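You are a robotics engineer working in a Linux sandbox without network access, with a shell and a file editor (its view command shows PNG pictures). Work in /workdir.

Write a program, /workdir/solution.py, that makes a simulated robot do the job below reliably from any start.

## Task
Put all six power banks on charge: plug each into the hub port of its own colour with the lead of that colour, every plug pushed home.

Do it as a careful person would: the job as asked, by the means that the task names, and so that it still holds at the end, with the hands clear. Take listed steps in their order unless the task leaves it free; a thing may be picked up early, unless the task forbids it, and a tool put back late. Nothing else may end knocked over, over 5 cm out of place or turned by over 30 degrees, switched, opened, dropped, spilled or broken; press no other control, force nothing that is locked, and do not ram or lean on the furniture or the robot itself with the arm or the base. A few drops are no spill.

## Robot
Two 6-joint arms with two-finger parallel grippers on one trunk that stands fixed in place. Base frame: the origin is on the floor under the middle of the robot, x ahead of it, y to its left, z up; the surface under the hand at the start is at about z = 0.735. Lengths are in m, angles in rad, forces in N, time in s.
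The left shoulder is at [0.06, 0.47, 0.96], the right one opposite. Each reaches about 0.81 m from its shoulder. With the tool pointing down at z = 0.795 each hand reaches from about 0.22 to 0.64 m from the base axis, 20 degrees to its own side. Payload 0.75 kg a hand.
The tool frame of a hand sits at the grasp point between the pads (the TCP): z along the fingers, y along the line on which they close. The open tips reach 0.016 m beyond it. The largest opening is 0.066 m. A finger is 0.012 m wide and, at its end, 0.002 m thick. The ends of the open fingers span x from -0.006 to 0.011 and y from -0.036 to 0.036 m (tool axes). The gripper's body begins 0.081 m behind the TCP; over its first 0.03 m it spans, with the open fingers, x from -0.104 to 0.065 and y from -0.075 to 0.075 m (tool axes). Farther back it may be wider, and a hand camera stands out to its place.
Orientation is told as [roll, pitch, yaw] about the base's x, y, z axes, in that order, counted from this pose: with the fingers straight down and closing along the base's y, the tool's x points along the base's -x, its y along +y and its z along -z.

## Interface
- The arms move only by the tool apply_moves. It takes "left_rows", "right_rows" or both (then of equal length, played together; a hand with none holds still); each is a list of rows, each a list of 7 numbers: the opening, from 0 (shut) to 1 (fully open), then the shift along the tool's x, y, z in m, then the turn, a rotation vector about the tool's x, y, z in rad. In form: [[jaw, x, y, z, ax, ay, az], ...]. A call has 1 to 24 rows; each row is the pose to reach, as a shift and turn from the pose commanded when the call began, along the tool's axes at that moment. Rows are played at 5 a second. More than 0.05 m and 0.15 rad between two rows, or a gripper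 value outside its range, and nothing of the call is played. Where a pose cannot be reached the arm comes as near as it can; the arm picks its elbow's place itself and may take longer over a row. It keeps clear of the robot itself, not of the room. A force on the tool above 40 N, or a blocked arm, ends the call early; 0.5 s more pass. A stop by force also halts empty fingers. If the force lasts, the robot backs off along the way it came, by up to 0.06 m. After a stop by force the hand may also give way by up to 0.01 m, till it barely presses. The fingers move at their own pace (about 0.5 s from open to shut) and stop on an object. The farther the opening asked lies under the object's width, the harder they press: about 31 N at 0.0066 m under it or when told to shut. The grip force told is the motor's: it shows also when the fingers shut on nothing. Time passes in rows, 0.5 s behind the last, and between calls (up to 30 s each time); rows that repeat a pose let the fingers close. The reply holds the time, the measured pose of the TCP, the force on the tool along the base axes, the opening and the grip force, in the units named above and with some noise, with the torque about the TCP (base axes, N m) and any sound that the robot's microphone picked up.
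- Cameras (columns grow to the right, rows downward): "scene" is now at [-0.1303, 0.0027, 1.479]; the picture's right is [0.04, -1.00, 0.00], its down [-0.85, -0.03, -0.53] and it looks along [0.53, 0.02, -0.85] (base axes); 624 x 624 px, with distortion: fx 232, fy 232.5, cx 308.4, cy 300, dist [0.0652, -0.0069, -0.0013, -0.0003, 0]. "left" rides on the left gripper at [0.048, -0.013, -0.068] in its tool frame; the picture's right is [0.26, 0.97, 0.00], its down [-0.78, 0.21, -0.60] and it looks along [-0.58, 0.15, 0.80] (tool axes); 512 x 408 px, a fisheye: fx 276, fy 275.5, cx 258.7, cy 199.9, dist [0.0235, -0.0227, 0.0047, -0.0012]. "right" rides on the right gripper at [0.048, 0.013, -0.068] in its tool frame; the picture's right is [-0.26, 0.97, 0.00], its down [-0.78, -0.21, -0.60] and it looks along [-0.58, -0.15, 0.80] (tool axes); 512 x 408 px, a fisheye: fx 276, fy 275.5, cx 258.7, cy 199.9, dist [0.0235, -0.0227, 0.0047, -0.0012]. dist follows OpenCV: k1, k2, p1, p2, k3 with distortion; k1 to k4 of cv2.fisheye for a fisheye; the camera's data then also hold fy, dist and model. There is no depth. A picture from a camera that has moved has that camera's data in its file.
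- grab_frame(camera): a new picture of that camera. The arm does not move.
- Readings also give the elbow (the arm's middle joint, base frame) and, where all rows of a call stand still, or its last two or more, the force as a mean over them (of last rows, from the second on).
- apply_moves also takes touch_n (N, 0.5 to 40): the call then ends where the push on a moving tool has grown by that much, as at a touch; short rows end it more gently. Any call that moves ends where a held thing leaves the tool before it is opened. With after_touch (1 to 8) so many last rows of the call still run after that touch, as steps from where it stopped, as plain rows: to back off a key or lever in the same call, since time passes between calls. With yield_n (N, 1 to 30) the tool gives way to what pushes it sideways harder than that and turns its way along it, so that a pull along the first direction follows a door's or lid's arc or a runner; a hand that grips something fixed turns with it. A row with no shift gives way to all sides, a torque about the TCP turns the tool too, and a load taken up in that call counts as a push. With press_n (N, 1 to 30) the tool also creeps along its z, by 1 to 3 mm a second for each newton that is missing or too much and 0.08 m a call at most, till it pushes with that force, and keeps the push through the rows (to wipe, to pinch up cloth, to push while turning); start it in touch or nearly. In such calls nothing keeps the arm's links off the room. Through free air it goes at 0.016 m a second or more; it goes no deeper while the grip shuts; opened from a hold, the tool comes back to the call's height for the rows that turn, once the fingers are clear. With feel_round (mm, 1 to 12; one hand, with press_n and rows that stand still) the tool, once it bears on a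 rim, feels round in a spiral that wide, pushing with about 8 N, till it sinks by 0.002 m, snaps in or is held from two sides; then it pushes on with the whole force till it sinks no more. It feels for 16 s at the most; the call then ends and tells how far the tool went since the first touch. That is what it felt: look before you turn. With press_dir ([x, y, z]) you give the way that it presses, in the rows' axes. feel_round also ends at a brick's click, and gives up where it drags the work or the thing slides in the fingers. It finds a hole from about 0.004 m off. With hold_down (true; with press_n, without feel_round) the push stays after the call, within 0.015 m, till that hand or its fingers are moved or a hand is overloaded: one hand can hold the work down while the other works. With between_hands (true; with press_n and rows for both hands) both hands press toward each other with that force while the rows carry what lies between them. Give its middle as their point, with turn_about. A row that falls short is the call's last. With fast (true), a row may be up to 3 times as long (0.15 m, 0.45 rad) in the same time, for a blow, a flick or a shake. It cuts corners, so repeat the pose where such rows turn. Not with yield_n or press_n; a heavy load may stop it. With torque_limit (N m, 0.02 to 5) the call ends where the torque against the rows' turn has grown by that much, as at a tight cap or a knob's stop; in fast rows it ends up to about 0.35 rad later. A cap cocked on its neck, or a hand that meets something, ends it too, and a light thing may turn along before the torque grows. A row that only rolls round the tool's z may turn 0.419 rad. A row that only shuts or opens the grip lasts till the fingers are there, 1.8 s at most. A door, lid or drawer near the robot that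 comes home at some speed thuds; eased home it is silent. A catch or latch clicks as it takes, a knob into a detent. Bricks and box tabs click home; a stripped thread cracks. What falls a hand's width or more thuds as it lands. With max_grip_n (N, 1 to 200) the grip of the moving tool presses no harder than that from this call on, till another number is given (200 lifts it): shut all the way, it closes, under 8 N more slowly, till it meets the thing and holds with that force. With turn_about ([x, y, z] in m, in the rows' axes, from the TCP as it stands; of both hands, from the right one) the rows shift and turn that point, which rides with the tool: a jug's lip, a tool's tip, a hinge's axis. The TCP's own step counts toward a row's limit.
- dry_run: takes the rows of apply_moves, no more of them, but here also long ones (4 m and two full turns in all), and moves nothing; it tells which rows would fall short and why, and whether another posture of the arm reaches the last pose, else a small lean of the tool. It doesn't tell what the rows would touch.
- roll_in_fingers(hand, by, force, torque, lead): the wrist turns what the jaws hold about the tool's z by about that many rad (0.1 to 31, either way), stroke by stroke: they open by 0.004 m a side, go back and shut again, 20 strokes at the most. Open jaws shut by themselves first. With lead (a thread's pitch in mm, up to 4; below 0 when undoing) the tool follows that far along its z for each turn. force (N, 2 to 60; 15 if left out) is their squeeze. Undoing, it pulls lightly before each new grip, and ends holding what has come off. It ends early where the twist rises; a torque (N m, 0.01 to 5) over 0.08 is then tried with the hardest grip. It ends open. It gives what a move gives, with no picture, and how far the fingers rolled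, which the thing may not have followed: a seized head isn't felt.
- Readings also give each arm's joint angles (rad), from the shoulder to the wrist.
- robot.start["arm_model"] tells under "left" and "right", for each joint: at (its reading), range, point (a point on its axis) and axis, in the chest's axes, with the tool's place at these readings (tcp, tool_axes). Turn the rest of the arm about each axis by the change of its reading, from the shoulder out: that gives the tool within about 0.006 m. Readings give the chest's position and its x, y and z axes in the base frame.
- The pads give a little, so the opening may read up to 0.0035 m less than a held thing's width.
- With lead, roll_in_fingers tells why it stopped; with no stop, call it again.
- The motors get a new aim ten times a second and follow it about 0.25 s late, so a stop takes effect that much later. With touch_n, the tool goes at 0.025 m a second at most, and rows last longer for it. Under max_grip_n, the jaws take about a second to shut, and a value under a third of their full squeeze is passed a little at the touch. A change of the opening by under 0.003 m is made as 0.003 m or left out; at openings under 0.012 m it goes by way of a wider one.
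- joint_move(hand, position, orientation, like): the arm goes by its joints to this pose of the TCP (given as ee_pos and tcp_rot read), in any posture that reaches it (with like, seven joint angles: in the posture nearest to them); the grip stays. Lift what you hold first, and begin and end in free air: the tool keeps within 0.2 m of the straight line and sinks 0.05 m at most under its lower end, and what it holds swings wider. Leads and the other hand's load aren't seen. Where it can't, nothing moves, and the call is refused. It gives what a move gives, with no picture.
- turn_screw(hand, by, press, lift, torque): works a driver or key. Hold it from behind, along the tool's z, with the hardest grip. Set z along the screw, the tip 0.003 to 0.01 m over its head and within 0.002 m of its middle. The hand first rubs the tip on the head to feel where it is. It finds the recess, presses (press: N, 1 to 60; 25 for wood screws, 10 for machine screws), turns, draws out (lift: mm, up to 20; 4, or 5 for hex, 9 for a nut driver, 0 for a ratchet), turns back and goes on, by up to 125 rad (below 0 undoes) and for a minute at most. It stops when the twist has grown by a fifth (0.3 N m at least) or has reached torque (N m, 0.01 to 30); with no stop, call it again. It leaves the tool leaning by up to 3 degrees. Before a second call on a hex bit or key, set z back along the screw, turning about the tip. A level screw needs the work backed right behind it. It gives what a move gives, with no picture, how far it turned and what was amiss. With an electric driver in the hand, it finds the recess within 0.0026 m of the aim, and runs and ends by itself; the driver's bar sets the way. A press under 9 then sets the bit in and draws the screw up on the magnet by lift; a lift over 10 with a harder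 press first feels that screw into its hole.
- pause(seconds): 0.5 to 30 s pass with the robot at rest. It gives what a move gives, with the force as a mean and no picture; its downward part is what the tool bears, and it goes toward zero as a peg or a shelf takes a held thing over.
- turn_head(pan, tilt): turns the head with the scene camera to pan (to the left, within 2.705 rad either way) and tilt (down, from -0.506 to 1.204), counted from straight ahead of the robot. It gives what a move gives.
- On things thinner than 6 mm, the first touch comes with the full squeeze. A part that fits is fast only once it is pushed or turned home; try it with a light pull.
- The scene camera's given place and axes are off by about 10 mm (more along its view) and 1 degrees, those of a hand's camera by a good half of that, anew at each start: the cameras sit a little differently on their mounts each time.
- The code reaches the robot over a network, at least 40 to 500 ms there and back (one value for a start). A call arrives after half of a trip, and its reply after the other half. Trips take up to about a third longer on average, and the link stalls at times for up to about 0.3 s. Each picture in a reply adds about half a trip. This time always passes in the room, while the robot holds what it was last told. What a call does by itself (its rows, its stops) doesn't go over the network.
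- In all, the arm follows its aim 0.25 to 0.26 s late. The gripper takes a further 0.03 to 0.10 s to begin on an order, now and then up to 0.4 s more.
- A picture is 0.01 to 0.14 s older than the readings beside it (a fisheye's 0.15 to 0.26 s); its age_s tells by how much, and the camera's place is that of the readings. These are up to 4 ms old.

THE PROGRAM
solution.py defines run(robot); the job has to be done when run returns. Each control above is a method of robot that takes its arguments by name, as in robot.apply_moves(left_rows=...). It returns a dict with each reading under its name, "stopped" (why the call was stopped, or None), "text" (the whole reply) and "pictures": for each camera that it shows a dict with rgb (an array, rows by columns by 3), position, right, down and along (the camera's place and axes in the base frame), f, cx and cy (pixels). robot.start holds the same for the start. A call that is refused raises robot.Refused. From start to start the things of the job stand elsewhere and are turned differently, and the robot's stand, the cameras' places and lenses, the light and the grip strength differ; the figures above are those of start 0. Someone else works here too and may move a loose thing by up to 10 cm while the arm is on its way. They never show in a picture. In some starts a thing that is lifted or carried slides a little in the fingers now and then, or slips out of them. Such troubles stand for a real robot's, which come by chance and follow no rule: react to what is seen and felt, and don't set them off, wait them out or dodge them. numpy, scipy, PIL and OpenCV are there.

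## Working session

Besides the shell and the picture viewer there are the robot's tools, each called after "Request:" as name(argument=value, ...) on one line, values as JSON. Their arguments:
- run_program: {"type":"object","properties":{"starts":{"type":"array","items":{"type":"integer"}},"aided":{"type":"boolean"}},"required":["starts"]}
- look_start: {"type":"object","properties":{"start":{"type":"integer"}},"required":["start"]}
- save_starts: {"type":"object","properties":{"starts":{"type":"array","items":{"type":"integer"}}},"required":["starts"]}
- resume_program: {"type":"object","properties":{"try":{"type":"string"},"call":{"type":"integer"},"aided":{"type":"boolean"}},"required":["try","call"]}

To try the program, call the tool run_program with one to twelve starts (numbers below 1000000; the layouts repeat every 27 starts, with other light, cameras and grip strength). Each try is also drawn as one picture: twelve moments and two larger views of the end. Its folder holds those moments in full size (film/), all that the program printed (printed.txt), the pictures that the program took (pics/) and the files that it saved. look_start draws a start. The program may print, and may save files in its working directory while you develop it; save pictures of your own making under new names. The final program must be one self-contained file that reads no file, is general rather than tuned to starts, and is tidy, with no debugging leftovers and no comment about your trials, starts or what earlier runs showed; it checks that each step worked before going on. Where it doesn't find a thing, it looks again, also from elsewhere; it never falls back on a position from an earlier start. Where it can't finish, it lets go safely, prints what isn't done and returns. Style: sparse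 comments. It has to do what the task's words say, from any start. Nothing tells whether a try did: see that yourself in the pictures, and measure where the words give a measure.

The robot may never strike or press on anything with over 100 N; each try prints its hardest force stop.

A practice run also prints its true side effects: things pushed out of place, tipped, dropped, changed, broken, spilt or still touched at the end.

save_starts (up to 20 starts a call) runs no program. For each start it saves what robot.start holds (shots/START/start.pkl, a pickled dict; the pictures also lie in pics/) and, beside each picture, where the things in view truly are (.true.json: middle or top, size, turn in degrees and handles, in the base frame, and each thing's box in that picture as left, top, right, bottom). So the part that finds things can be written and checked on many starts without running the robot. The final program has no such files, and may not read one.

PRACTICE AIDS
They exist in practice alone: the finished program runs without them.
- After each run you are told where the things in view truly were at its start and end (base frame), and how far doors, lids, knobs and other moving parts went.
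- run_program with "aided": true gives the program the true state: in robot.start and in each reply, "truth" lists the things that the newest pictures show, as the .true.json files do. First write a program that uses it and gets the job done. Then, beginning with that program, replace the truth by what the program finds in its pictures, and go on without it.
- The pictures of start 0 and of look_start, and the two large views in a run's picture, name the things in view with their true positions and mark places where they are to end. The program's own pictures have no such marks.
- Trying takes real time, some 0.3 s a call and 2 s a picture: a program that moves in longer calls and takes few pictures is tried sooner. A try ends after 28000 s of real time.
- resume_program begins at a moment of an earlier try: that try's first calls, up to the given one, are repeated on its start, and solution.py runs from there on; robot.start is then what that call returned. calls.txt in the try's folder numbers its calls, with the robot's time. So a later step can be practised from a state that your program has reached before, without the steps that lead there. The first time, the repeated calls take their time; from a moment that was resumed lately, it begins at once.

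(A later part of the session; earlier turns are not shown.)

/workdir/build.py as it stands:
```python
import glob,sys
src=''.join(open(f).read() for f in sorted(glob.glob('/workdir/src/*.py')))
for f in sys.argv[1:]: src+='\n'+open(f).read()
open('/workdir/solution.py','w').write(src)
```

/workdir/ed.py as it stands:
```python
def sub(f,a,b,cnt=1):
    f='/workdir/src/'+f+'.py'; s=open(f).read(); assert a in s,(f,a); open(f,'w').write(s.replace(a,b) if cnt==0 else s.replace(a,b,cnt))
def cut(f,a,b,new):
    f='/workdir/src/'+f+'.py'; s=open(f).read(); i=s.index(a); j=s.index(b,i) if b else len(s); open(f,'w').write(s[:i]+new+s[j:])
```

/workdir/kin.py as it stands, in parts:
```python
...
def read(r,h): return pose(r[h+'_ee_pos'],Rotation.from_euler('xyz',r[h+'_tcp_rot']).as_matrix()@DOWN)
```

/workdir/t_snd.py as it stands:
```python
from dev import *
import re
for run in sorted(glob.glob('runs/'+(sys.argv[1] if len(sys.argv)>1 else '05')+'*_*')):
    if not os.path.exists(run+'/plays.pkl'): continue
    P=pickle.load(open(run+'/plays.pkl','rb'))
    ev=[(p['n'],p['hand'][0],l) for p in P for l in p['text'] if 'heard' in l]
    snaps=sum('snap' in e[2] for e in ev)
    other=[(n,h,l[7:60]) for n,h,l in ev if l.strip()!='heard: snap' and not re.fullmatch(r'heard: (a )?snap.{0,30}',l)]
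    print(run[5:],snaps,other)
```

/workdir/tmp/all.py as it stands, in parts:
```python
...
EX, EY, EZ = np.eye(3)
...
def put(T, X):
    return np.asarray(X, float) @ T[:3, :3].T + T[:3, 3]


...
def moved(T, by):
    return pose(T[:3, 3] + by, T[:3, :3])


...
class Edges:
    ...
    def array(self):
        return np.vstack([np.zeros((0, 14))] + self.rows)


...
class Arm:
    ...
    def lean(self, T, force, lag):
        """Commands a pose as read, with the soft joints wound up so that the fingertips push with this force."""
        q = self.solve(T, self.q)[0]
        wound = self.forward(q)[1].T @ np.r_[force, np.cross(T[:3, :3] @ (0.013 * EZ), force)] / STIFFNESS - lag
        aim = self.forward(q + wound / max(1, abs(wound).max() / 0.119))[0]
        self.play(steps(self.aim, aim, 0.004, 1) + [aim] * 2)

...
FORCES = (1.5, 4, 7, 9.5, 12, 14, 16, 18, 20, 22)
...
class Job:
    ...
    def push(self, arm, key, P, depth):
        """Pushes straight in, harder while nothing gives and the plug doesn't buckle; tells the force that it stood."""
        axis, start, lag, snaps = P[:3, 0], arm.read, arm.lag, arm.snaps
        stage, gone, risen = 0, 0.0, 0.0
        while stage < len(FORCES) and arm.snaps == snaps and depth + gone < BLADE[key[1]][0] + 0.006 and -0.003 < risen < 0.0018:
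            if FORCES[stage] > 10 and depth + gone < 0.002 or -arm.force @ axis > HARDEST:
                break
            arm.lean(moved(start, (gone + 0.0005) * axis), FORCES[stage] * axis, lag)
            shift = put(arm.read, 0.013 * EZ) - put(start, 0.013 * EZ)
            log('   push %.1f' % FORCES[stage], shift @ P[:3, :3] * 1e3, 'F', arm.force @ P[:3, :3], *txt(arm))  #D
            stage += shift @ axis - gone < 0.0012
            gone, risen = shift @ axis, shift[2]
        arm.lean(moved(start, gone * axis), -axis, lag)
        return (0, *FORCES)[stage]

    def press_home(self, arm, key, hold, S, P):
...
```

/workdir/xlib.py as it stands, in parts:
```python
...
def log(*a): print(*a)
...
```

```bash
cd /workdir; cat > t_late.py <<'E'
import re,glob,numpy as np
rows=[]
for run in sorted(glob.glob('runs/04[789]_*')+glob.glob('runs/05*_*')):
    L=open(run+'/printed.txt').read().splitlines(); pushes=[]; seat=None; R={}; seats=[]
    for l in L:
        t=re.sub(r'^(\[\d+\])+','',l).strip()
        if t.startswith('PLAN'): pushes=[]
        m=re.match(r'push (\S+) \[ *(\S+)',t)
        if m: pushes.append((float(m[1]),float(m[2]),'snap' in t))
        m=re.match(r'seat .*p (\d+) (\S+) \[([^\]]*)\] \[([^\]]*)\]',t)
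        if m: seat=(float(m[2]),float(m[3].split()[0]),float(m[4].split()[2])); seats.append(seat)
        m=re.match(r'HOME (\w+) (\w+)',t)
        if m and pushes: R[m[2],m[1]]=(pushes[-1][0],pushes[-1][1]-pushes[-2][1],pushes[-1][2],seat); pushes=[]
        if t.startswith(('HOME','STEP')): seats=[]
        if t.startswith('CHECKED') and len(seats)==12:
            for k,key in enumerate((c,w) for c in ('red','yellow','green','blue','pink','white') for w in ('wide','narrow')):
                if key in R: rows.append((run[5:],key,*R[key],seats[k]))
for kind in ('wide','narrow'):
    r=[x for x in rows if x[1][1]==kind]; v=np.array([(x[5][1],x[6][1]) for x in r])
    print(kind,len(r),np.percentile(v,[1,5,25,50,75,95],axis=0).T.round(2).tolist())
    for x in sorted(r,key=lambda x:x[5][1]+x[6][1])[:7]: print('   ',x)
print('late'); [print('   ',x) for x in rows if not x[4]]
j=np.array([x[3] for x in rows if x[4]]); print('jump',np.percentile(j,[1,5,25,50,75,95])); f=np.array([x[2] for x in rows]); print({float(a):int((f==a).sum()) for a in np.unique(f)})
E
python3 t_late.py
```

```text
wide 300 [[-0.8, -0.7, -0.1, 0.2, 0.4, 0.6], [-0.9, -0.5, -0.2, -0.1, 0.0, 0.2]]
    ('050_start151', ('red', 'wide'), 14.0, 2.3000000000000007, True, (1.0, -0.8, -0.1), (1.0, -1.2, 0.1))
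    ('047_start116', ('white', 'wide'), 14.0, 2.8999999999999995, True, (0.85, -0.7, -0.0), (0.88, -0.9, -0.3))
    ('048_start135', ('blue', 'wide'), 16.0, 3.2, True, (1.0, -0.7, 0.1), (1.0, -0.9, 0.3))
    ('057_start352', ('green', 'wide'), 22.0, 1.1000000000000005, False, (0.89, -0.7, 0.1), (1.0, -0.9, -2.1))
    ('048_start135', ('green', 'wide'), 14.0, 3.5, True, (1.0, -0.7, 0.2), (1.0, -0.8, -0.0))
    ('048_start123', ('white', 'wide'), 12.0, 3.1000000000000005, True, (0.75, -0.5, -0.1), (0.73, -0.9, -0.2))
    ('048_start129', ('white', 'wide'), 12.0, 4.6000000000000005, True, (0.88, -0.8, -0.0), (0.95, -0.6, 0.1))
narrow 300 [[-0.7, -0.3, 0.2, 0.5, 0.7, 1.0], [-1.9, -1.5, -0.6, -0.3, 0.1, 0.5]]
    ('057_start330', ('blue', 'narrow'), 16.0, 2.9000000000000004, True, (1.0, -0.7, -0.7), (1.0, -1.9, -0.6))
    ('057_start383', ('red', 'narrow'), 18.0, 3.1999999999999993, True, (0.9, -0.6, 0.3), (1.0, -1.9, 0.2))
    ('050_start171', ('yellow', 'narrow'), 18.0, 3.2, True, (1.0, -0.6, -0.1), (1.0, -1.6, 0.2))
    ('048_start133', ('green', 'narrow'), 22.0, 0.20000000000000018, False, (0.94, -0.7, -0.8), (0.98, -1.4, -0.3))
    ('049_start144', ('green', 'narrow'), 16.0, 3.500000000000001, True, (0.96, -0.4, 0.3), (0.98, -1.6, -0.1))
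    ('050_start166', ('red', 'narrow'), 18.0, 3.3000000000000007, True, (1.0, -0.3, 0.5), (1.0, -1.7, 0.6))
    ('057_start387', ('white', 'narrow'), 16.0, 3.8999999999999995, True, (0.87, -0.5, -0.4), (0.88, -1.4, -0.1))
late
    ('048_start133', ('green', 'narrow'), 22.0, 0.20000000000000018, False, (0.94, -0.7, -0.8), (0.98, -1.4, -0.3))
    ('057_start352', ('green', 'wide'), 22.0, 1.1000000000000005, False, (0.89, -0.7, 0.1), (1.0, -0.9, -2.1))
    ('057_start356', ('pink', 'wide'), 14.0, 0.3000000000000007, False, (0.95, -0.3, 0.1), (0.98, -0.1, -0.2))
jump [1.7 2.6 3.2 3.6 4.  4.4]
{12.0: 8, 14.0: 91, 16.0: 320, 18.0: 160, 20.0: 15, 22.0: 6}
```

```bash
cd /workdir; python3 - <<'E'
from ed import *
sub('g_job','''        arm.lean(moved(start, gone * axis), -axis, lag)
        return (0, *FORCES)[stage]
''','''        stood, snaps = (0, *FORCES)[stage], arm.snaps
        arm.lean(moved(start, gone * axis), -axis, lag)
        # A plug that snaps only as the push eases off may not be all the way in.
        for force in (stood, -1) if arm.snaps > snaps else ():
            arm.lean(moved(start, (gone + 0.0015) * axis), force * axis, lag)
            log('NOTE late snap', force, (put(arm.read, 0.013 * EZ) - put(start, 0.013 * EZ)) @ P[:3, :3] * 1e3, arm.force @ P[:3, :3])  #D
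        return stood
''')
E
python3 build.py xlib.py; python3 lint.py
```

```text
undefined {}
unused ['SCENE', 'run']
set only []
no attr []
```

Request:
run_program(starts=[172,174,176,178,180,182,185,186,188,191,192,195])

```text
start 172: the program ran to its end; ended at 1418 s after 770 calls; force stops 0; side effects: none; picture: runs/058_start172/film.png
truly, at the start (base frame, m): short red lead middle [0.311, 0.322, 0.737]; wide red plug middle [0.389, 0.358, 0.739], turned -79.0 degrees; narrow red plug middle [0.397, 0.319, 0.739], turned -79.0 degrees; short yellow lead middle [0.243, 0.179, 0.736]; wide yellow plug middle [0.304, 0.239, 0.739], turned -59.0 degrees; narrow yellow plug middle [0.325, 0.205, 0.739], turned -59.0 degrees; short green lead middle [0.496, 0.357, 0.737]; wide green plug middle [0.555, 0.419, 0.739], turned -57.0 degrees; narrow green plug middle [0.577, 0.386, 0.739], turned -57.0 degrees; short blue lead middle [0.444, -0.364, 0.737]; wide blue plug middle [0.52, -0.325, 0.739], turned -76.0 degrees; narrow blue plug middle [0.53, -0.364, 0.739], turned -76.0 degrees; short pink lead middle [0.342, -0.428, 0.737]; wide pink plug middle [0.427, -0.437, 0.739], turned -110.0 degrees; narrow pink plug middle [0.414, -0.475, 0.739], turned -110.0 degrees; short white lead middle [0.465, -0.176, 0.737]
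truly, at the end (base frame, m): short red lead middle [0.387, 0.157, 0.78]; wide red plug middle [0.439, 0.187, 0.763], turned -92.0 degrees; narrow red plug middle [0.488, 0.158, 0.808], turned -92.0 degrees; short yellow lead middle [0.385, 0.101, 0.778]; wide yellow plug middle [0.437, 0.131, 0.763], turned -92.0 degrees; narrow yellow plug middle [0.487, 0.101, 0.808], turned -92.0 degrees; short green lead middle [0.384, 0.045, 0.779]; wide green plug middle [0.435, 0.075, 0.763], turned -92.0 degrees; narrow green plug middle [0.486, 0.045, 0.808], turned -92.0 degrees; short blue lead middle [0.381, -0.011, 0.78]; wide blue plug middle [0.433, 0.019, 0.763], turned -92.0 degrees; narrow blue plug middle [0.483, -0.011, 0.808], turned -92.0 degrees; short pink lead middle [0.379, -0.067, 0.779]; wide pink plug middle [0.431, -0.037, 0.763], turned -92.0 degrees; narrow pink plug middle [0.481, -0.067, 0.809], turned -92.0 degrees; short white lead middle [0.378, -0.124, 0.783]
.1] [ 0.1  0.4 -0.2]
[763]  seat s 87 0.97 p 54 0.95 [-0.1 -0.2  0. ] [ 0.1 -1.  -0.2]
[765]  seat s 44 0.98 p 45 0.80 [ 0.3 -0.3  0.2] [0.3 1.1 0.2]
CHECKED 12 765
                                                                                                                                                                                                                                                                                                                                                                                                                                                                                                                                                                                                                                                                                                                                                                                                                                                                                                                                                                                                                                                                                                                                                                                                                                                                                  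                                                                                                                                                                                                                                                                                                                                                                                                                                                                                                                                                                                                                                                                                                                                                                                                                                                                                                                                                                                                                                                                                                          
RESULT 12 home; tries 19 missing

start 174: the program ran to its end; ended at 1221 s after 714 calls; force stops 0; side effects: none; picture: runs/058_start174/film.png
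truly, at the start (base frame, m): short red lead middle [0.493, 0.304, 0.737]; wide red plug middle [0.575, 0.329, 0.739], turned -87.0 degrees; narrow red plug middle [0.578, 0.289, 0.739], turned -87.0 degrees; short yellow lead middle [0.239, 0.293, 0.736]; wide yellow plug middle [0.323, 0.309, 0.739], turned -93.0 degrees; narrow yellow plug middle [0.321, 0.269, 0.739], turned -93.0 degrees; short green lead middle [0.437, 0.418, 0.737]; wide green plug middle [0.52, 0.399, 0.739], turned -117.0 degrees; narrow green plug middle [0.503, 0.363, 0.739], turned -117.0 degrees; short blue lead middle [0.466, -0.238, 0.737]; wide blue plug middle [0.551, -0.243, 0.739], turned -107.0 degrees; narrow blue plug middle [0.54, -0.281, 0.739], turned -107.0 degrees; short pink lead middle [0.3, -0.351, 0.737]; wide pink plug middle [0.383, -0.33, 0.739], turned -90.0 degrees; narrow pink plug middle [0.383, -0.37, 0.739], turned -90.0 degrees; short white lead middle [0.302, -0.073, 0.737]
truly, at the end (base frame, m): short red lead middle [0.409, 0.195, 0.78]; wide red plug middle [0.46, 0.228, 0.763], turned -91.0 degrees; narrow red plug middle [0.511, 0.199, 0.808], turned -90.0 degrees; short yellow lead middle [0.408, 0.141, 0.779]; wide yellow plug middle [0.459, 0.172, 0.763], turned -91.0 degrees; narrow yellow plug middle [0.51, 0.143, 0.808], turned -90.0 degrees; short green lead middle [0.407, 0.085, 0.78]; wide green plug middle [0.458, 0.116, 0.763], turned -91.0 degrees; narrow green plug middle [0.509, 0.087, 0.808], turned -90.0 degrees; short blue lead middle [0.407, 0.028, 0.778]; wide blue plug middle [0.458, 0.06, 0.763], turned -91.0 degrees; narrow blue plug middle [0.509, 0.031, 0.808], turned -90.0 degrees; short pink lead middle [0.406, -0.027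, 0.78]; wide pink plug middle [0.457, 0.004, 0.763], turned -91.0 degrees; narrow pink plug middle [0.508, -0.024, 0.809], turned -91.0 degrees; short white lead middle [0.406, -0.085, 0.782]
[-0.1 -0.4 -0.6]
[707]  seat s 102 0.91 p 49 0.91 [-0.5  0.1  0.1] [-0.2  0.5 -0.3]
[709]  seat s 58 1.00 p 36 0.69 [-0.4  0.   0.1] [-0.1  1.1 -0.1]
CHECKED 12 709
                                                                                                                                                                                                                                                                                                                                                                                                                                                                                                                                                                                                                                                                                                                                                                                                                                                                                                                                                                                                                                                                                                                                                                                                                                                                                                                                                                                                                                                                                                                                                                                                                                                                                                                                                                                                                                                                                                                                                                                                                                                                                                                          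                                                                                                                                                                                                                                                                  
RESULT 12 home; tries 19 missing

start 176: the program ran to its end; ended at 1104 s after 658 calls; force stops 0; side effects: none; picture: runs/058_start176/film.png
truly, at the start (base frame, m): short red lead middle [0.424, 0.148, 0.737]; wide red plug middle [0.48, 0.212, 0.739], turned -55.0 degrees; narrow red plug middle [0.504, 0.18, 0.739], turned -55.0 degrees; short yellow lead middle [0.274, 0.09, 0.737]; wide yellow plug middle [0.344, 0.14, 0.739], turned -68.0 degrees; narrow yellow plug middle [0.36, 0.103, 0.739], turned -68.0 degrees; short green lead middle [0.439, 0.336, 0.737]; wide green plug middle [0.521, 0.312, 0.739], turned -120.0 degrees; narrow green plug middle [0.502, 0.277, 0.739], turned -120.0 degrees; short blue lead middle [0.25, -0.497, 0.737]; wide blue plug middle [0.33, -0.468, 0.739], turned -84.0 degrees; narrow blue plug middle [0.335, -0.508, 0.739], turned -84.0 degrees; short pink lead middle [0.373, -0.597, 0.737]; wide pink plug middle [0.457, -0.582, 0.739], turned -94.0 degrees; narrow pink plug middle [0.456, -0.622, 0.739], turned -94.0 degrees; short white lead middle [0.28, -0.369, 0.737]
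truly, at the end (base frame, m): short red lead middle [0.348, 0.012, 0.782]; wide red plug middle [0.405, 0.033, 0.763], turned -104.0 degrees; narrow red plug middle [0.448, -0.007, 0.808], turned -103.0 degrees; short yellow lead middle [0.335, -0.042, 0.782]; wide yellow plug middle [0.392, -0.022, 0.763], turned -104.0 degrees; narrow yellow plug middle [0.435, -0.062, 0.808], turned -104.0 degrees; short green lead middle [0.322, -0.095, 0.781]; wide green plug middle [0.378, -0.076, 0.763], turned -104.0 degrees; narrow green plug middle [0.422, -0.116, 0.808], turned -104.0 degrees; short blue lead middle [0.308, -0.149, 0.779]; wide blue plug middle [0.365, -0.131, 0.763], turned -104.0 degrees; narrow blue plug middle [0.408, -0.17, 0.808], turned -104.0 degrees; short pink lead middle [0.295, -0.203, 0.78]; wide pink plug middle [0.351, -0.185, 0.763], turned -104.0 degrees; narrow pink plug middle [0.395, -0.224, 0.809], turned -104.0 degrees; short white lead middle [0.283, -0.264, 0.777]
 [-0.1 -0.6 -0.7]
[651]  seat s 87 0.97 p 61 0.92 [-0.5  0.3  0.1] [-0.5  0.7 -0.1]
[653]  seat s 39 1.00 p 43 0.83 [-1.2  0.6  0.6] [-0.7  2.7 -0.6]
CHECKED 12 653
                                                                                                                                                                                                                                                                                                                                                                                                                                                                                                                                                                                                                                                                                                                                                                                                                                                                                                                                                                                                                                                                                                                                                                                                                                                                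                                                                                                                                                                                                                                                                                                                                                                                                                                                                                                                                                                                                                                                                                                                                                                                                                                                                                                                                                                                                                                                                                                                            
RESULT 12 home; tries 18 missing

start 178: the program ran to its end; ended at 1341 s after 709 calls; force stops 0; side effects: none; picture: runs/058_start178/film.png
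truly, at the start (base frame, m): short red lead middle [0.451, 0.207, 0.737]; wide red plug middle [0.532, 0.234, 0.739], turned -86.0 degrees; narrow red plug middle [0.536, 0.194, 0.739], turned -86.0 degrees; short yellow lead middle [0.453, 0.119, 0.737]; wide yellow plug middle [0.537, 0.136, 0.739], turned -92.0 degrees; narrow yellow plug middle [0.536, 0.096, 0.739], turned -92.0 degrees; short green lead middle [0.411, 0.316, 0.737]; wide green plug middle [0.495, 0.335, 0.739], turned -91.0 degrees; narrow green plug middle [0.494, 0.295, 0.739], turned -91.0 degrees; short blue lead middle [0.498, -0.541, 0.737]; wide blue plug middle [0.558, -0.48, 0.739], turned -59.0 degrees; narrow blue plug middle [0.58, -0.514, 0.739], turned -59.0 degrees; short pink lead middle [0.278, -0.571, 0.737]; wide pink plug middle [0.354, -0.531, 0.739], turned -76.0 degrees; narrow pink plug middle [0.364, -0.57, 0.739], turned -76.0 degrees; short white lead middle [0.274, -0.36, 0.737]
truly, at the end (base frame, m): short red lead middle [0.438, -0.013, 0.778]; wide red plug middle [0.493, 0.012, 0.763], turned -97.0 degrees; narrow red plug middle [0.539, -0.022, 0.808], turned -96.0 degrees; short yellow lead middle [0.431, -0.069, 0.781]; wide yellow plug middle [0.486, -0.043, 0.763], turned -97.0 degrees; narrow yellow plug middle [0.533, -0.078, 0.808], turned -96.0 degrees; short green lead middle [0.425, -0.124, 0.783]; wide green plug middle [0.48, -0.099, 0.763], turned -97.0 degrees; narrow green plug middle [0.526, -0.133, 0.808], turned -96.0 degrees; short blue lead middle [0.419, -0.18, 0.779]; wide blue plug middle [0.474, -0.155, 0.763], turned -97.0 degrees; narrow blue plug middle [0.52, -0.188, 0.808], turned -96.0 degrees; short pink lead middle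 [0.412, -0.235, 0.78]; wide pink plug middle [0.467, -0.21, 0.763], turned -97.0 degrees; narrow pink plug middle [0.514, -0.243, 0.809], turned -97.0 degrees; short white lead middle [0.407, -0.294, 0.781]
 [-0.1  0.3 -0.4]
[702]  seat s 82 0.91 p 63 0.95 [-0.7  0.1  0.1] [-0.3 -1.2  0.2]
[704]  seat s 35 0.92 p 45 0.85 [-0.7  0.3  0. ] [-0.4  0.8 -0.5]
CHECKED 12 704
                                                                                                                                                                                                                                                                                                                                                                                                                                                                                                                                                                                                                                                                                                                                                                                                                                                                                                                                                                                                                                                                                                                                                                                                                                                                                                                                                                                                                                                                                                                                                                                                                                                                                                                                                                                                                                                                                                                                                                                                                                                                                                           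                                                                                                                                                                                                                                                                                 
RESULT 12 home; tries 18 missing

start 180: the program ran to its end; ended at 1278 s after 754 calls; force stops 0; side effects: none; picture: runs/058_start180/film.png
truly, at the start (base frame, m): short red lead middle [0.475, 0.393, 0.738]; wide red plug middle [0.56, 0.388, 0.739], turned -107.0 degrees; narrow red plug middle [0.549, 0.349, 0.739], turned -108.0 degrees; short yellow lead middle [0.413, 0.268, 0.737]; wide yellow plug middle [0.498, 0.264, 0.739], turned -106.0 degrees; narrow yellow plug middle [0.488, 0.225, 0.739], turned -106.0 degrees; short green lead middle [0.537, 0.346, 0.737]; wide green plug middle [0.618, 0.32, 0.739], turned -122.0 degrees; narrow green plug middle [0.598, 0.285, 0.739], turned -122.0 degrees; short blue lead middle [0.328, -0.313, 0.737]; wide blue plug middle [0.413, -0.3, 0.739], turned -95.0 degrees; narrow blue plug middle [0.41, -0.34, 0.739], turned -95.0 degrees; short pink lead middle [0.54, -0.347, 0.737]; wide pink plug middle [0.612, -0.301, 0.739], turned -71.0 degrees; narrow pink plug middle [0.625, -0.338, 0.739], turned -71.0 degrees; short white lead middle [0.36, -0.157, 0.737]
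truly, at the end (base frame, m): short red lead middle [0.424, 0.125, 0.779]; wide red plug middle [0.474, 0.159, 0.763], turned -88.0 degrees; narrow red plug middle [0.526, 0.132, 0.808], turned -87.0 degrees; short yellow lead middle [0.426, 0.07, 0.78]; wide yellow plug middle [0.476, 0.103, 0.763], turned -88.0 degrees; narrow yellow plug middle [0.528, 0.076, 0.808], turned -88.0 degrees; short green lead middle [0.429, 0.017, 0.769]; wide green plug middle [0.478, 0.047, 0.763], turned -88.0 degrees; narrow green plug middle [0.53, 0.02, 0.808], turned -88.0 degrees; short blue lead middle [0.43, -0.043, 0.779]; wide blue plug middle [0.479, -0.01, 0.763], turned -88.0 degrees; narrow blue plug middle [0.531, -0.036, 0.808], turned -88.0 degrees; short pink lead middle [0.432, -0.099, 0.779]; wide pink plug middle [0.481, -0.066, 0.763], turned -88.0 degrees; narrow pink plug middle [0.533, -0.091, 0.808], turned -89.0 degrees; short white lead middle [0.434, -0.156, 0.781]
. ] [-0.  -0.3 -0.7]
[747]  seat s 89 0.96 p 60 0.95 [-0.3 -0.   0.1] [0.1 0.4 0.1]
[749]  seat s 45 0.98 p 44 0.85 [-0.6  0.1  0.1] [-0.2  1.8 -0.7]
CHECKED 12 749
                                                                                                                                                                                                                                                                                                                                                                                                                                                                                                                                                                                                                                                                                                                                                                                                                                                                                                                                                                                                                                                                                                                                                                                                                                                                                     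                                                                                                                                                                                                                                                                                                                                                                                                                                                                                                                                                                                                                                                                                                                                                                                                                                                                                                                                                                                                                                                                                                       
RESULT 12 home; tries 19 missing

start 182: the program ran to its end; ended at 1454 s after 837 calls; force stops 0; side effects: none; picture: runs/058_start182/film.png
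truly, at the start (base frame, m): short red lead middle [0.47, 0.295, 0.737]; wide red plug middle [0.533, 0.352, 0.739], turned -61.0 degrees; narrow red plug middle [0.553, 0.318, 0.739], turned -61.0 degrees; short yellow lead middle [0.297, 0.266, 0.737]; wide yellow plug middle [0.372, 0.308, 0.739], turned -75.0 degrees; narrow yellow plug middle [0.384, 0.269, 0.739], turned -75.0 degrees; short green lead middle [0.473, 0.466, 0.737]; wide green plug middle [0.557, 0.448, 0.739], turned -116.0 degrees; narrow green plug middle [0.54, 0.412, 0.739], turned -116.0 degrees; short blue lead middle [0.511, -0.216, 0.737]; wide blue plug middle [0.59, -0.249, 0.739], turned -127.0 degrees; narrow blue plug middle [0.567, -0.282, 0.739], turned -127.0 degrees; short pink lead middle [0.373, -0.347, 0.737]; wide pink plug middle [0.458, -0.351, 0.739], turned -107.0 degrees; narrow pink plug middle [0.447, -0.39, 0.739], turned -107.0 degrees; short white lead middle [0.352, -0.196, 0.737]
truly, at the end (base frame, m): short red lead middle [0.429, 0.211, 0.779]; wide red plug middle [0.485, 0.233, 0.763], turned -102.0 degrees; narrow red plug middle [0.529, 0.195, 0.808], turned -101.0 degrees; short yellow lead middle [0.417, 0.156, 0.778]; wide yellow plug middle [0.473, 0.178, 0.763], turned -101.0 degrees; narrow yellow plug middle [0.517, 0.14, 0.808], turned -101.0 degrees; short green lead middle [0.406, 0.101, 0.778]; wide green plug middle [0.462, 0.123, 0.763], turned -102.0 degrees; narrow green plug middle [0.507, 0.085, 0.808], turned -101.0 degrees; short blue lead middle [0.395, 0.048, 0.778]; wide blue plug middle [0.451, 0.068, 0.763], turned -102.0 degrees; narrow blue plug middle [0.495, 0.03, 0.808], turned -101.0 degrees; short pink lead middle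 [0.383, -0.007, 0.779]; wide pink plug middle [0.44, 0.013, 0.763], turned -102.0 degrees; narrow pink plug middle [0.484, -0.024, 0.808], turned -102.0 degrees; short white lead middle [0.373, -0.064, 0.783]
 [-0.  -0.5 -0.8]
[830]  seat s 81 0.92 p 61 0.92 [-0.6 -0.1  0.1] [-0.3  0.   0. ]
[832]  seat s 38 0.97 p 43 0.81 [-0.6  0.3  0.2] [-0.4  1.3 -0.7]
CHECKED 12 832
                                                                                                                                                                                                                                                                                                                                                                                                                                                                                                                                                                                                                                                                                                                                                                                                                                                                                                                                                                                                                                                                                                                                                                                                                                                                                                                                                                                                                                                                                                                                                                                                                                                                                                                                                                                                                                                                                                                                                                                                                                                                                                         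                                                                                                                                                                                                                                                                                   
RESULT 12 home; tries 20 missing

start 185: the program ran to its end; ended at 1468 s after 736 calls; force stops 1, the hardest at 40 N; side effects: none; picture: runs/058_start185/film.png
truly, at the start (base frame, m): short red lead middle [0.434, 0.253, 0.741]; wide red plug middle [0.511, 0.288, 0.739], turned -79.0 degrees; narrow red plug middle [0.519, 0.249, 0.739], turned -79.0 degrees; short yellow lead middle [0.355, 0.243, 0.737]; wide yellow plug middle [0.439, 0.228, 0.739], turned -114.0 degrees; narrow yellow plug middle [0.423, 0.191, 0.739], turned -114.0 degrees; short green lead middle [0.482, 0.401, 0.737]; wide green plug middle [0.565, 0.382, 0.739], turned -117.0 degrees; narrow green plug middle [0.548, 0.346, 0.739], turned -117.0 degrees; short blue lead middle [0.291, -0.443, 0.737]; wide blue plug middle [0.341, -0.374, 0.739], turned -50.0 degrees; narrow blue plug middle [0.367, -0.404, 0.739], turned -50.0 degrees; short pink lead middle [0.449, -0.431, 0.737]; wide pink plug middle [0.533, -0.416, 0.739], turned -94.0 degrees; narrow pink plug middle [0.531, -0.456, 0.739], turned -94.0 degrees; short white lead middle [0.454, -0.312, 0.737]
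truly, at the end (base frame, m): short red lead middle [0.381, 0.118, 0.785]; wide red plug middle [0.439, 0.135, 0.763], turned -102.0 degrees; narrow red plug middle [0.483, 0.096, 0.808], turned -102.0 degrees; short yellow lead middle [0.37, 0.06, 0.781]; wide yellow plug middle [0.426, 0.08, 0.763], turned -102.0 degrees; narrow yellow plug middle [0.471, 0.041, 0.808], turned -102.0 degrees; short green lead middle [0.358, 0.004, 0.779]; wide green plug middle [0.415, 0.025, 0.763], turned -102.0 degrees; narrow green plug middle [0.459, -0.013, 0.808], turned -102.0 degrees; short blue lead middle [0.346, -0.05, 0.779]; wide blue plug middle [0.403, -0.03, 0.763], turned -102.0 degrees; narrow blue plug middle [0.447, -0.068, 0.808], turned -103.0 degrees; short pink lead middle [0.335, -0.103, 0.778]; wide pink plug middle [0.391, -0.084, 0.763], turned -102.0 degrees; narrow pink plug middle [0.435, -0.123, 0.808], turned -103.0 degrees; short white lead middle [0.322, -0.161, 0.783]
.1] [ 0.  -0.1 -0.8]
[729]  seat s 89 0.96 p 60 0.92 [-0.3  0.   0.1] [-0.1  0.3 -0.1]
[731]  seat s 55 1.00 p 45 0.85 [-0.7 -0.   0.2] [-0.  1.  0.]
CHECKED 12 731
                                                                                                                                                                                                                                                                                                                                                                                                                                                                                                                                                                                                                                                                                                                                                                                                                                                                                                                                                                                                                                                                                                                                                                                                                                                                         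                                                                                                                                                                                                                                                                                                                                                                                                                                                                                                                                                                                                                                                                                                                                                                                                                                                                                                                                                                                                                                                                                                                   
RESULT 12 home; tries 19 missing

start 186: the program ran to its end; ended at 1534 s after 752 calls; force stops 0; side effects: none; picture: runs/058_start186/film.png
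truly, at the start (base frame, m): short red lead middle [0.408, 0.266, 0.738]; wide red plug middle [0.492, 0.284, 0.739], turned -101.0 degrees; narrow red plug middle [0.485, 0.244, 0.739], turned -101.0 degrees; short yellow lead middle [0.23, -0.02, 0.737]; wide yellow plug middle [0.288, 0.042, 0.739], turned -57.0 degrees; narrow yellow plug middle [0.311, 0.009, 0.739], turned -57.0 degrees; short green lead middle [0.335, 0.239, 0.737]; wide green plug middle [0.419, 0.252, 0.739], turned -95.0 degrees; narrow green plug middle [0.416, 0.212, 0.739], turned -95.0 degrees; short blue lead middle [0.346, -0.412, 0.737]; wide blue plug middle [0.431, -0.414, 0.739], turned -105.0 degrees; narrow blue plug middle [0.422, -0.453, 0.739], turned -105.0 degrees; short pink lead middle [0.45, -0.477, 0.737]; wide pink plug middle [0.535, -0.452, 0.739], turned -107.0 degrees; narrow pink plug middle [0.525, -0.491, 0.739], turned -107.0 degrees; short white lead middle [0.263, -0.361, 0.737]
truly, at the end (base frame, m): short red lead middle [0.35, 0.034, 0.766]; wide red plug middle [0.387, 0.069, 0.763], turned -91.0 degrees; narrow red plug middle [0.437, 0.041, 0.808], turned -91.0 degrees; short yellow lead middle [0.334, -0.018, 0.78]; wide yellow plug middle [0.386, 0.013, 0.763], turned -91.0 degrees; narrow yellow plug middle [0.436, -0.016, 0.808], turned -91.0 degrees; short green lead middle [0.333, -0.072, 0.783]; wide green plug middle [0.385, -0.043, 0.763], turned -91.0 degrees; narrow green plug middle [0.436, -0.071, 0.808], turned -91.0 degrees; short blue lead middle [0.333, -0.13, 0.78]; wide blue plug middle [0.384, -0.099, 0.763], turned -91.0 degrees; narrow blue plug middle [0.435, -0.127, 0.808], turned -91.0 degrees; short pink lead middle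 [0.351, -0.184, 0.774]; wide pink plug middle [0.383, -0.155, 0.763], turned -91.0 degrees; narrow pink plug middle [0.434, -0.183, 0.809], turned -92.0 degrees; short white lead middle [0.331, -0.244, 0.783]
 [ 0.3  0.3 -0.9]
[745]  seat s 78 0.94 p 54 0.96 [-0.4 -0.2  0.1] [-0.1  0.5 -0.2]
[747]  seat s 52 1.00 p 46 0.88 [-0.7  0.2  0.1] [-0.3  0.9 -0.4]
CHECKED 12 747
                                                                                                                                                                                                                                                                                                                                                                                                                                                                                                                                                                                                                                                                                                                                                                                                                                                                                                                                                                                                                                                                                                                                                                                                                                                                                                                                                                                                                                                                                                                                                                                                                                                                                                                                                                                                                                                                                                                                                                                                                                                                                                         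                                                                                                                                                                                                                                                                                   
RESULT 12 home; tries 18 missing

start 188: the program ran to its end; ended at 1251 s after 765 calls; force stops 0; side effects: none; picture: runs/058_start188/film.png
truly, at the start (base frame, m): short red lead middle [0.507, 0.416, 0.737]; wide red plug middle [0.591, 0.402, 0.739], turned -113.0 degrees; narrow red plug middle [0.576, 0.365, 0.739], turned -113.0 degrees; short yellow lead middle [0.337, 0.256, 0.737]; wide yellow plug middle [0.419, 0.279, 0.739], turned -88.0 degrees; narrow yellow plug middle [0.422, 0.239, 0.739], turned -88.0 degrees; short green lead middle [0.43, 0.313, 0.737]; wide green plug middle [0.512, 0.332, 0.739], turned -87.0 degrees; narrow green plug middle [0.515, 0.292, 0.739], turned -87.0 degrees; short blue lead middle [0.519, -0.311, 0.737]; wide blue plug middle [0.604, -0.302, 0.739], turned -98.0 degrees; narrow blue plug middle [0.599, -0.342, 0.739], turned -98.0 degrees; short pink lead middle [0.445, -0.415, 0.737]; wide pink plug middle [0.527, -0.388, 0.739], turned -86.0 degrees; narrow pink plug middle [0.53, -0.428, 0.739], turned -86.0 degrees; short white lead middle [0.302, -0.263, 0.737]
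truly, at the end (base frame, m): short red lead middle [0.405, 0.155, 0.779]; wide red plug middle [0.461, 0.177, 0.763], turned -101.0 degrees; narrow red plug middle [0.505, 0.139, 0.808], turned -101.0 degrees; short yellow lead middle [0.394, 0.101, 0.779]; wide yellow plug middle [0.45, 0.122, 0.763], turned -101.0 degrees; narrow yellow plug middle [0.494, 0.084, 0.808], turned -101.0 degrees; short green lead middle [0.382, 0.051, 0.779]; wide green plug middle [0.439, 0.067, 0.763], turned -101.0 degrees; narrow green plug middle [0.483, 0.029, 0.808], turned -101.0 degrees; short blue lead middle [0.372, -0.01, 0.78]; wide blue plug middle [0.428, 0.012, 0.763], turned -101.0 degrees; narrow blue plug middle [0.473, -0.026, 0.808], turned -101.0 degrees; short pink lead middle [0.36, -0.064, 0.78]; wide pink plug middle [0.417, -0.043, 0.763], turned -101.0 degrees; narrow pink plug middle [0.461, -0.08, 0.808], turned -101.0 degrees; short white lead middle [0.35, -0.121, 0.784]
 [ 0.2  0.1 -0.4]
[758]  seat s 87 0.96 p 62 0.95 [-0.5 -0.3  0.2] [-0.1  0.9 -0. ]
[760]  seat s 55 0.98 p 46 0.87 [-0.4  0.2  0.2] [-0.2  1.9 -0.2]
CHECKED 12 760
                                                                                                                                                                                                                                                                                                                                                                                                                                                                                                                                                                                                                                                                                                                                                                                                                                                                                                                                                                                                                                                                                                                                                                                                                                                                             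                                                                                                                                                                                                                                                                                                                                                                                                                                                                                                                                                                                                                                                                                                                                                                                                                                                                                                                                                                                                                                                                                                               
RESULT 12 home; tries 17 missing

start 191: the program ran to its end; ended at 1287 s after 723 calls; force stops 0; side effects: none; picture: runs/058_start191/film.png
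truly, at the start (base frame, m): short red lead middle [0.353, 0.172, 0.737]; wide red plug middle [0.428, 0.212, 0.739], turned -76.0 degrees; narrow red plug middle [0.439, 0.174, 0.739], turned -76.0 degrees; short yellow lead middle [0.288, 0.146, 0.738]; wide yellow plug middle [0.368, 0.128, 0.74], turned -117.0 degrees; narrow yellow plug middle [0.359, 0.092, 0.739], turned -118.0 degrees; short green lead middle [0.356, 0.264, 0.737]; wide green plug middle [0.413, 0.328, 0.739], turned -55.0 degrees; narrow green plug middle [0.436, 0.295, 0.739], turned -55.0 degrees; short blue lead middle [0.389, -0.501, 0.737]; wide blue plug middle [0.474, -0.495, 0.739], turned -100.0 degrees; narrow blue plug middle [0.468, -0.534, 0.739], turned -100.0 degrees; short pink lead middle [0.272, -0.614, 0.737]; wide pink plug middle [0.349, -0.576, 0.739], turned -78.0 degrees; narrow pink plug middle [0.358, -0.615, 0.739], turned -78.0 degrees; short white lead middle [0.401, -0.407, 0.737]
truly, at the end (base frame, m): short red lead middle [0.285, -0.026, 0.781]; wide red plug middle [0.334, 0.009, 0.763], turned -89.0 degrees; narrow red plug middle [0.387, -0.019, 0.808], turned -88.0 degrees; short yellow lead middle [0.285, -0.081, 0.783]; wide yellow plug middle [0.336, -0.048, 0.763], turned -89.0 degrees; narrow yellow plug middle [0.388, -0.075, 0.808], turned -88.0 degrees; short green lead middle [0.286, -0.135, 0.787]; wide green plug middle [0.337, -0.104, 0.763], turned -89.0 degrees; narrow green plug middle [0.389, -0.13, 0.808], turned -88.0 degrees; short blue lead middle [0.288, -0.193, 0.779]; wide blue plug middle [0.339, -0.16, 0.763], turned -89.0 degrees; narrow blue plug middle [0.389, -0.186, 0.808], turned -88.0 degrees; short pink lead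 middle [0.29, -0.249, 0.779]; wide pink plug middle [0.34, -0.216, 0.763], turned -89.0 degrees; narrow pink plug middle [0.392, -0.243, 0.808], turned -88.0 degrees; short white lead middle [0.293, -0.307, 0.781]
 [-0.1 -0.6 -0.3]
[716]  seat s 90 0.95 p 54 0.92 [-0.3  0.3  0.1] [-0.2  0.8 -0.1]
[718]  seat s 54 1.00 p 40 0.75 [-0.5 -0.   0.2] [-0.1  0.6  0.2]
CHECKED 12 718
                                                                                                                                                                                                                                                                                                                                                                                                                                                                                                                                                                                                                                                                                                                                                                                                                                                                                                                                                                                                                                                                                                                                                                                                                                                                                                                                                                                                                                                                                                                                                                                                                                                                                                                                                                                                                                                                                                                                                                                                                                                                                                    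                                                                                                                                                                                                                                                                                        
RESULT 12 home; tries 20 missing

start 192: the program ran to its end; ended at 1898 s after 951 calls; force stops 0; side effects: none; picture: runs/058_start192/film.png
truly, at the start (base frame, m): short red lead middle [0.284, 0.246, 0.737]; wide red plug middle [0.367, 0.267, 0.739], turned -90.0 degrees; narrow red plug middle [0.368, 0.227, 0.739], turned -90.0 degrees; short yellow lead middle [0.354, 0.155, 0.737]; wide yellow plug middle [0.433, 0.188, 0.739], turned -81.0 degrees; narrow yellow plug middle [0.44, 0.148, 0.739], turned -81.0 degrees; short green lead middle [0.272, 0.315, 0.737]; wide green plug middle [0.341, 0.365, 0.739], turned -68.0 degrees; narrow green plug middle [0.357, 0.328, 0.739], turned -68.0 degrees; short blue lead middle [0.437, -0.429, 0.737]; wide blue plug middle [0.52, -0.413, 0.739], turned -93.0 degrees; narrow blue plug middle [0.519, -0.453, 0.739], turned -93.0 degrees; short pink lead middle [0.288, -0.473, 0.737]; wide pink plug middle [0.373, -0.476, 0.739], turned -106.0 degrees; narrow pink plug middle [0.363, -0.514, 0.739], turned -106.0 degrees; short white lead middle [0.242, -0.24, 0.737]
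truly, at the end (base frame, m): short red lead middle [0.376, 0.055, 0.768]; wide red plug middle [0.428, 0.075, 0.763], turned -101.0 degrees; narrow red plug middle [0.473, 0.038, 0.808], turned -101.0 degrees; short yellow lead middle [0.362, -0.005, 0.781]; wide yellow plug middle [0.418, 0.02, 0.763], turned -100.0 degrees; narrow yellow plug middle [0.463, -0.018, 0.808], turned -100.0 degrees; short green lead middle [0.351, -0.057, 0.78]; wide green plug middle [0.407, -0.035, 0.763], turned -101.0 degrees; narrow green plug middle [0.452, -0.072, 0.808], turned -101.0 degrees; short blue lead middle [0.341, -0.112, 0.779]; wide blue plug middle [0.397, -0.09, 0.763], turned -101.0 degrees; narrow blue plug middle [0.442, -0.127, 0.808], turned -101.0 degrees; short pink lead middle [0.331, -0.167, 0.779]; wide pink plug middle [0.386, -0.145, 0.763], turned -101.0 degrees; narrow pink plug middle [0.432, -0.182, 0.808], turned -101.0 degrees; short white lead middle [0.32, -0.223, 0.782]
 [-0.  -0.1 -0.8]
[944]  seat s 85 0.94 p 57 0.89 [-0.4 -0.   0.1] [-0.3  0.1 -0.3]
[946]  seat s 47 1.00 p 44 0.83 [-1.2  0.4  0.8] [-1.3  2.1 -0.6]
CHECKED 12 946
                                                                                                                                                                                                                                                                                                                                                                                                                                                                                                                                                                                                                                                                                                                                                                                                                                                                                                                                                                                                                                                                                                                                                                                                                                                                    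                                                                                                                                                                                                                                                                                                                                                                                                                                                                                                                                                                                                                                                                                                                                                                                                                                                                                                                                                                                                                                                                                                                        
RESULT 12 home; tries 26 missing

start 195: the program ran to its end; ended at 1392 s after 784 calls; force stops 1, the hardest at 40 N; side effects: none; picture: runs/058_start195/film.png
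truly, at the start (base frame, m): short red lead middle [0.55, 0.277, 0.737]; wide red plug middle [0.635, 0.275, 0.739], turned -105.0 degrees; narrow red plug middle [0.626, 0.236, 0.739], turned -105.0 degrees; short yellow lead middle [0.314, 0.142, 0.737]; wide yellow plug middle [0.399, 0.15, 0.739], turned -98.0 degrees; narrow yellow plug middle [0.394, 0.11, 0.739], turned -98.0 degrees; short green lead middle [0.484, 0.412, 0.737]; wide green plug middle [0.564, 0.442, 0.739], turned -83.0 degrees; narrow green plug middle [0.569, 0.402, 0.739], turned -83.0 degrees; short blue lead middle [0.467, -0.339, 0.737]; wide blue plug middle [0.551, -0.352, 0.739], turned -113.0 degrees; narrow blue plug middle [0.537, -0.389, 0.739], turned -113.0 degrees; short pink lead middle [0.549, -0.439, 0.737]; wide pink plug middle [0.634, -0.438, 0.739], turned -104.0 degrees; narrow pink plug middle [0.625, -0.477, 0.739], turned -104.0 degrees; short white lead middle [0.339, -0.267, 0.737]
truly, at the end (base frame, m): short red lead middle [0.433, 0.09, 0.778]; wide red plug middle [0.487, 0.116, 0.763], turned -97.0 degrees; narrow red plug middle [0.534, 0.082, 0.808], turned -97.0 degrees; short yellow lead middle [0.426, 0.037, 0.778]; wide yellow plug middle [0.48, 0.06, 0.763], turned -97.0 degrees; narrow yellow plug middle [0.527, 0.026, 0.808], turned -97.0 degrees; short green lead middle [0.418, -0.02, 0.781]; wide green plug middle [0.473, 0.005, 0.763], turned -97.0 degrees; narrow green plug middle [0.52, -0.029, 0.808], turned -97.0 degrees; short blue lead middle [0.411, -0.076, 0.779]; wide blue plug middle [0.466, -0.051, 0.763], turned -97.0 degrees; narrow blue plug middle [0.513, -0.085, 0.808], turned -97.0 degrees; short pink lead middle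 [0.404, -0.131, 0.779]; wide pink plug middle [0.459, -0.107, 0.763], turned -97.0 degrees; narrow pink plug middle [0.506, -0.141, 0.809], turned -97.0 degrees; short white lead middle [0.398, -0.189, 0.781]
 [ 0.  -0.1 -0.3]
[777]  seat s 94 0.95 p 61 0.94 [-0.4  0.1  0.1] [-0.3  0.3 -0.2]
[779]  seat s 66 0.97 p 51 0.91 [-0.4 -0.3  0.2] [ 0.3 -0.5 -0.2]
CHECKED 12 779
                                                                                                                                                                                                                                                                                                                                                                                                                                                                                                                                                                                                                                                                                                                                                                                                                                                                                                                                                                                                                                                                                                                                                                                                                                                                                                                                                                                                                                                                                                                                                                                                                                                                                                                                                                                                                                                                                                                                                                                                                                                                                                         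                                                                                                                                                                                                                                                                                   
RESULT 12 home; tries 19 missing
```

```bash
cd /workdir; python3 t_snd.py 058 | awk '$2!=12 || $3!="[]"'; python3 summ.py 058 -q | grep -E '^==|RESULT|!!' | grep -vE 'NOTE (draw|sidestep|\w+ (is in|lies on))' | grep -v EDGE| cut -c1-200; for s in 185 195; do grep -n -B7 -A3 'SHORT' runs/058_start$s/printed.txt | cut -c1-220; done
```

```text
== 058_start172
RESULT 12 home; tries 19 missing
== 058_start174
RESULT 12 home; tries 19 missing
== 058_start176
RESULT 12 home; tries 18 missing
== 058_start178
RESULT 12 home; tries 18 missing
== 058_start180
RESULT 12 home; tries 19 missing
== 058_start182
RESULT 12 home; tries 20 missing
== 058_start185
 L55T [367] FERRY blue right 27 [ -50 -104] -0 SHORT ['stops so far: 1, the hardest at 40 N', 'stopped in row 1 (righ !! [369] the right hand was stopped
RESULT 12 home; tries 19 missing
== 058_start186
RESULT 12 home; tries 18 missing
== 058_start188
RESULT 12 home; tries 17 missing
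== 058_start191
 L55T [476] FERRY pink right 27 [ -35 -145] -0 !! [478] something is in the way of the right hand
RESULT 12 home; tries 20 missing
== 058_start192
 L53T [45] FERRY red left 26 [-50 64] -0 -10,3 0.84 width 0.0 !! [47] missed the red cord
 L54T [73] FERRY red left 27 [-50 64] -0 -10,4 0.84 width 0.0 !! [75] missed the red cord
 L55T [345] FERRY green left 27 [-50 -33] -0 -7,-3 0.81 width 0.0 !! [347] missed the green cord
 L54T [372] FERRY green left 27 [-50 -33] -0 -7,-4 0.84 width 0.0 !! [374] missed the green cord
RESULT 12 home; tries 26 missing
== 058_start195
 L53T [537] FERRY pink right 26 [ -50 -160] -0 SHORT ['stops so far: 1, the hardest at 40 N', 'stopped in row 1 (righ !! [539] the right hand was stopped
RESULT 12 home; tries 19 missing
231-   saw narrow white plug 0.65 [ 240.  -588.7] -5
232-   saw narrow white plug 0.64 [ 538.5 -386.3] -25
233-   saw narrow white plug 0.41 [ 204.9 -546.3] 180
234-  line blue 55 True
235-   lies [  21.7 -368.3    4. ] [ 0.   0.  48.7] 0.00 [  52.6 -393.1    4. ] [ 0.   0.  48.7] 0.00
236-  ferry cost 0.76 right 0 8 [ -50. -104.    0.] [ 0.  0. -0.] lean 0.00
237-FERRY blue right 27 [ -50. -104.] -0
238:[369]   SHORT ['stops so far: 1, the hardest at 40 N', 'stopped in row 1 (right hand): the force on the tool passed its limit at 40 N (the readings are from after the stop); the commanded pose is now the measured one
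239-the right hand was stopped; trying again
240-[393]   saw wide blue plug 0.88 [ 350.1 -385.6] 30
241-   saw narrow blue plug 0.89 [ 380.3 -411.7] 35
317-[537]   saw wide pink plug 0.95 [ 639.9 -462.2] -15
318-   saw narrow pink plug 0.96 [ 629.3 -499.1] -15
319-   saw narrow white plug 0.38 [ 398.7 -666.1] -170
320-  line pink 53 True
321-   lies [ 222.  -397.2    4. ] [ 0.   0.  -5.9] 0.00 [ 217.4 -435.3    4. ] [ 0.   0.  -5.9] 0.00
322-  ferry cost 0.17 right 0 9 [ -50. -160.    0.] [ 0.  0. -0.] lean 0.00
323-FERRY pink right 26 [ -50. -160.] -0
324:[539]   SHORT ['stops so far: 1, the hardest at 40 N', 'stopped in row 1 (right hand): the force on the tool passed its limit at 40 N (the readings are from after the stop); the commanded pose is now the measured one
325-the right hand was stopped; trying again
326-[557]   saw wide pink plug 0.96 [ 628.6 -458.3] -15
327-   saw narrow pink plug 0.95 [ 619.5 -496.2] -15
```

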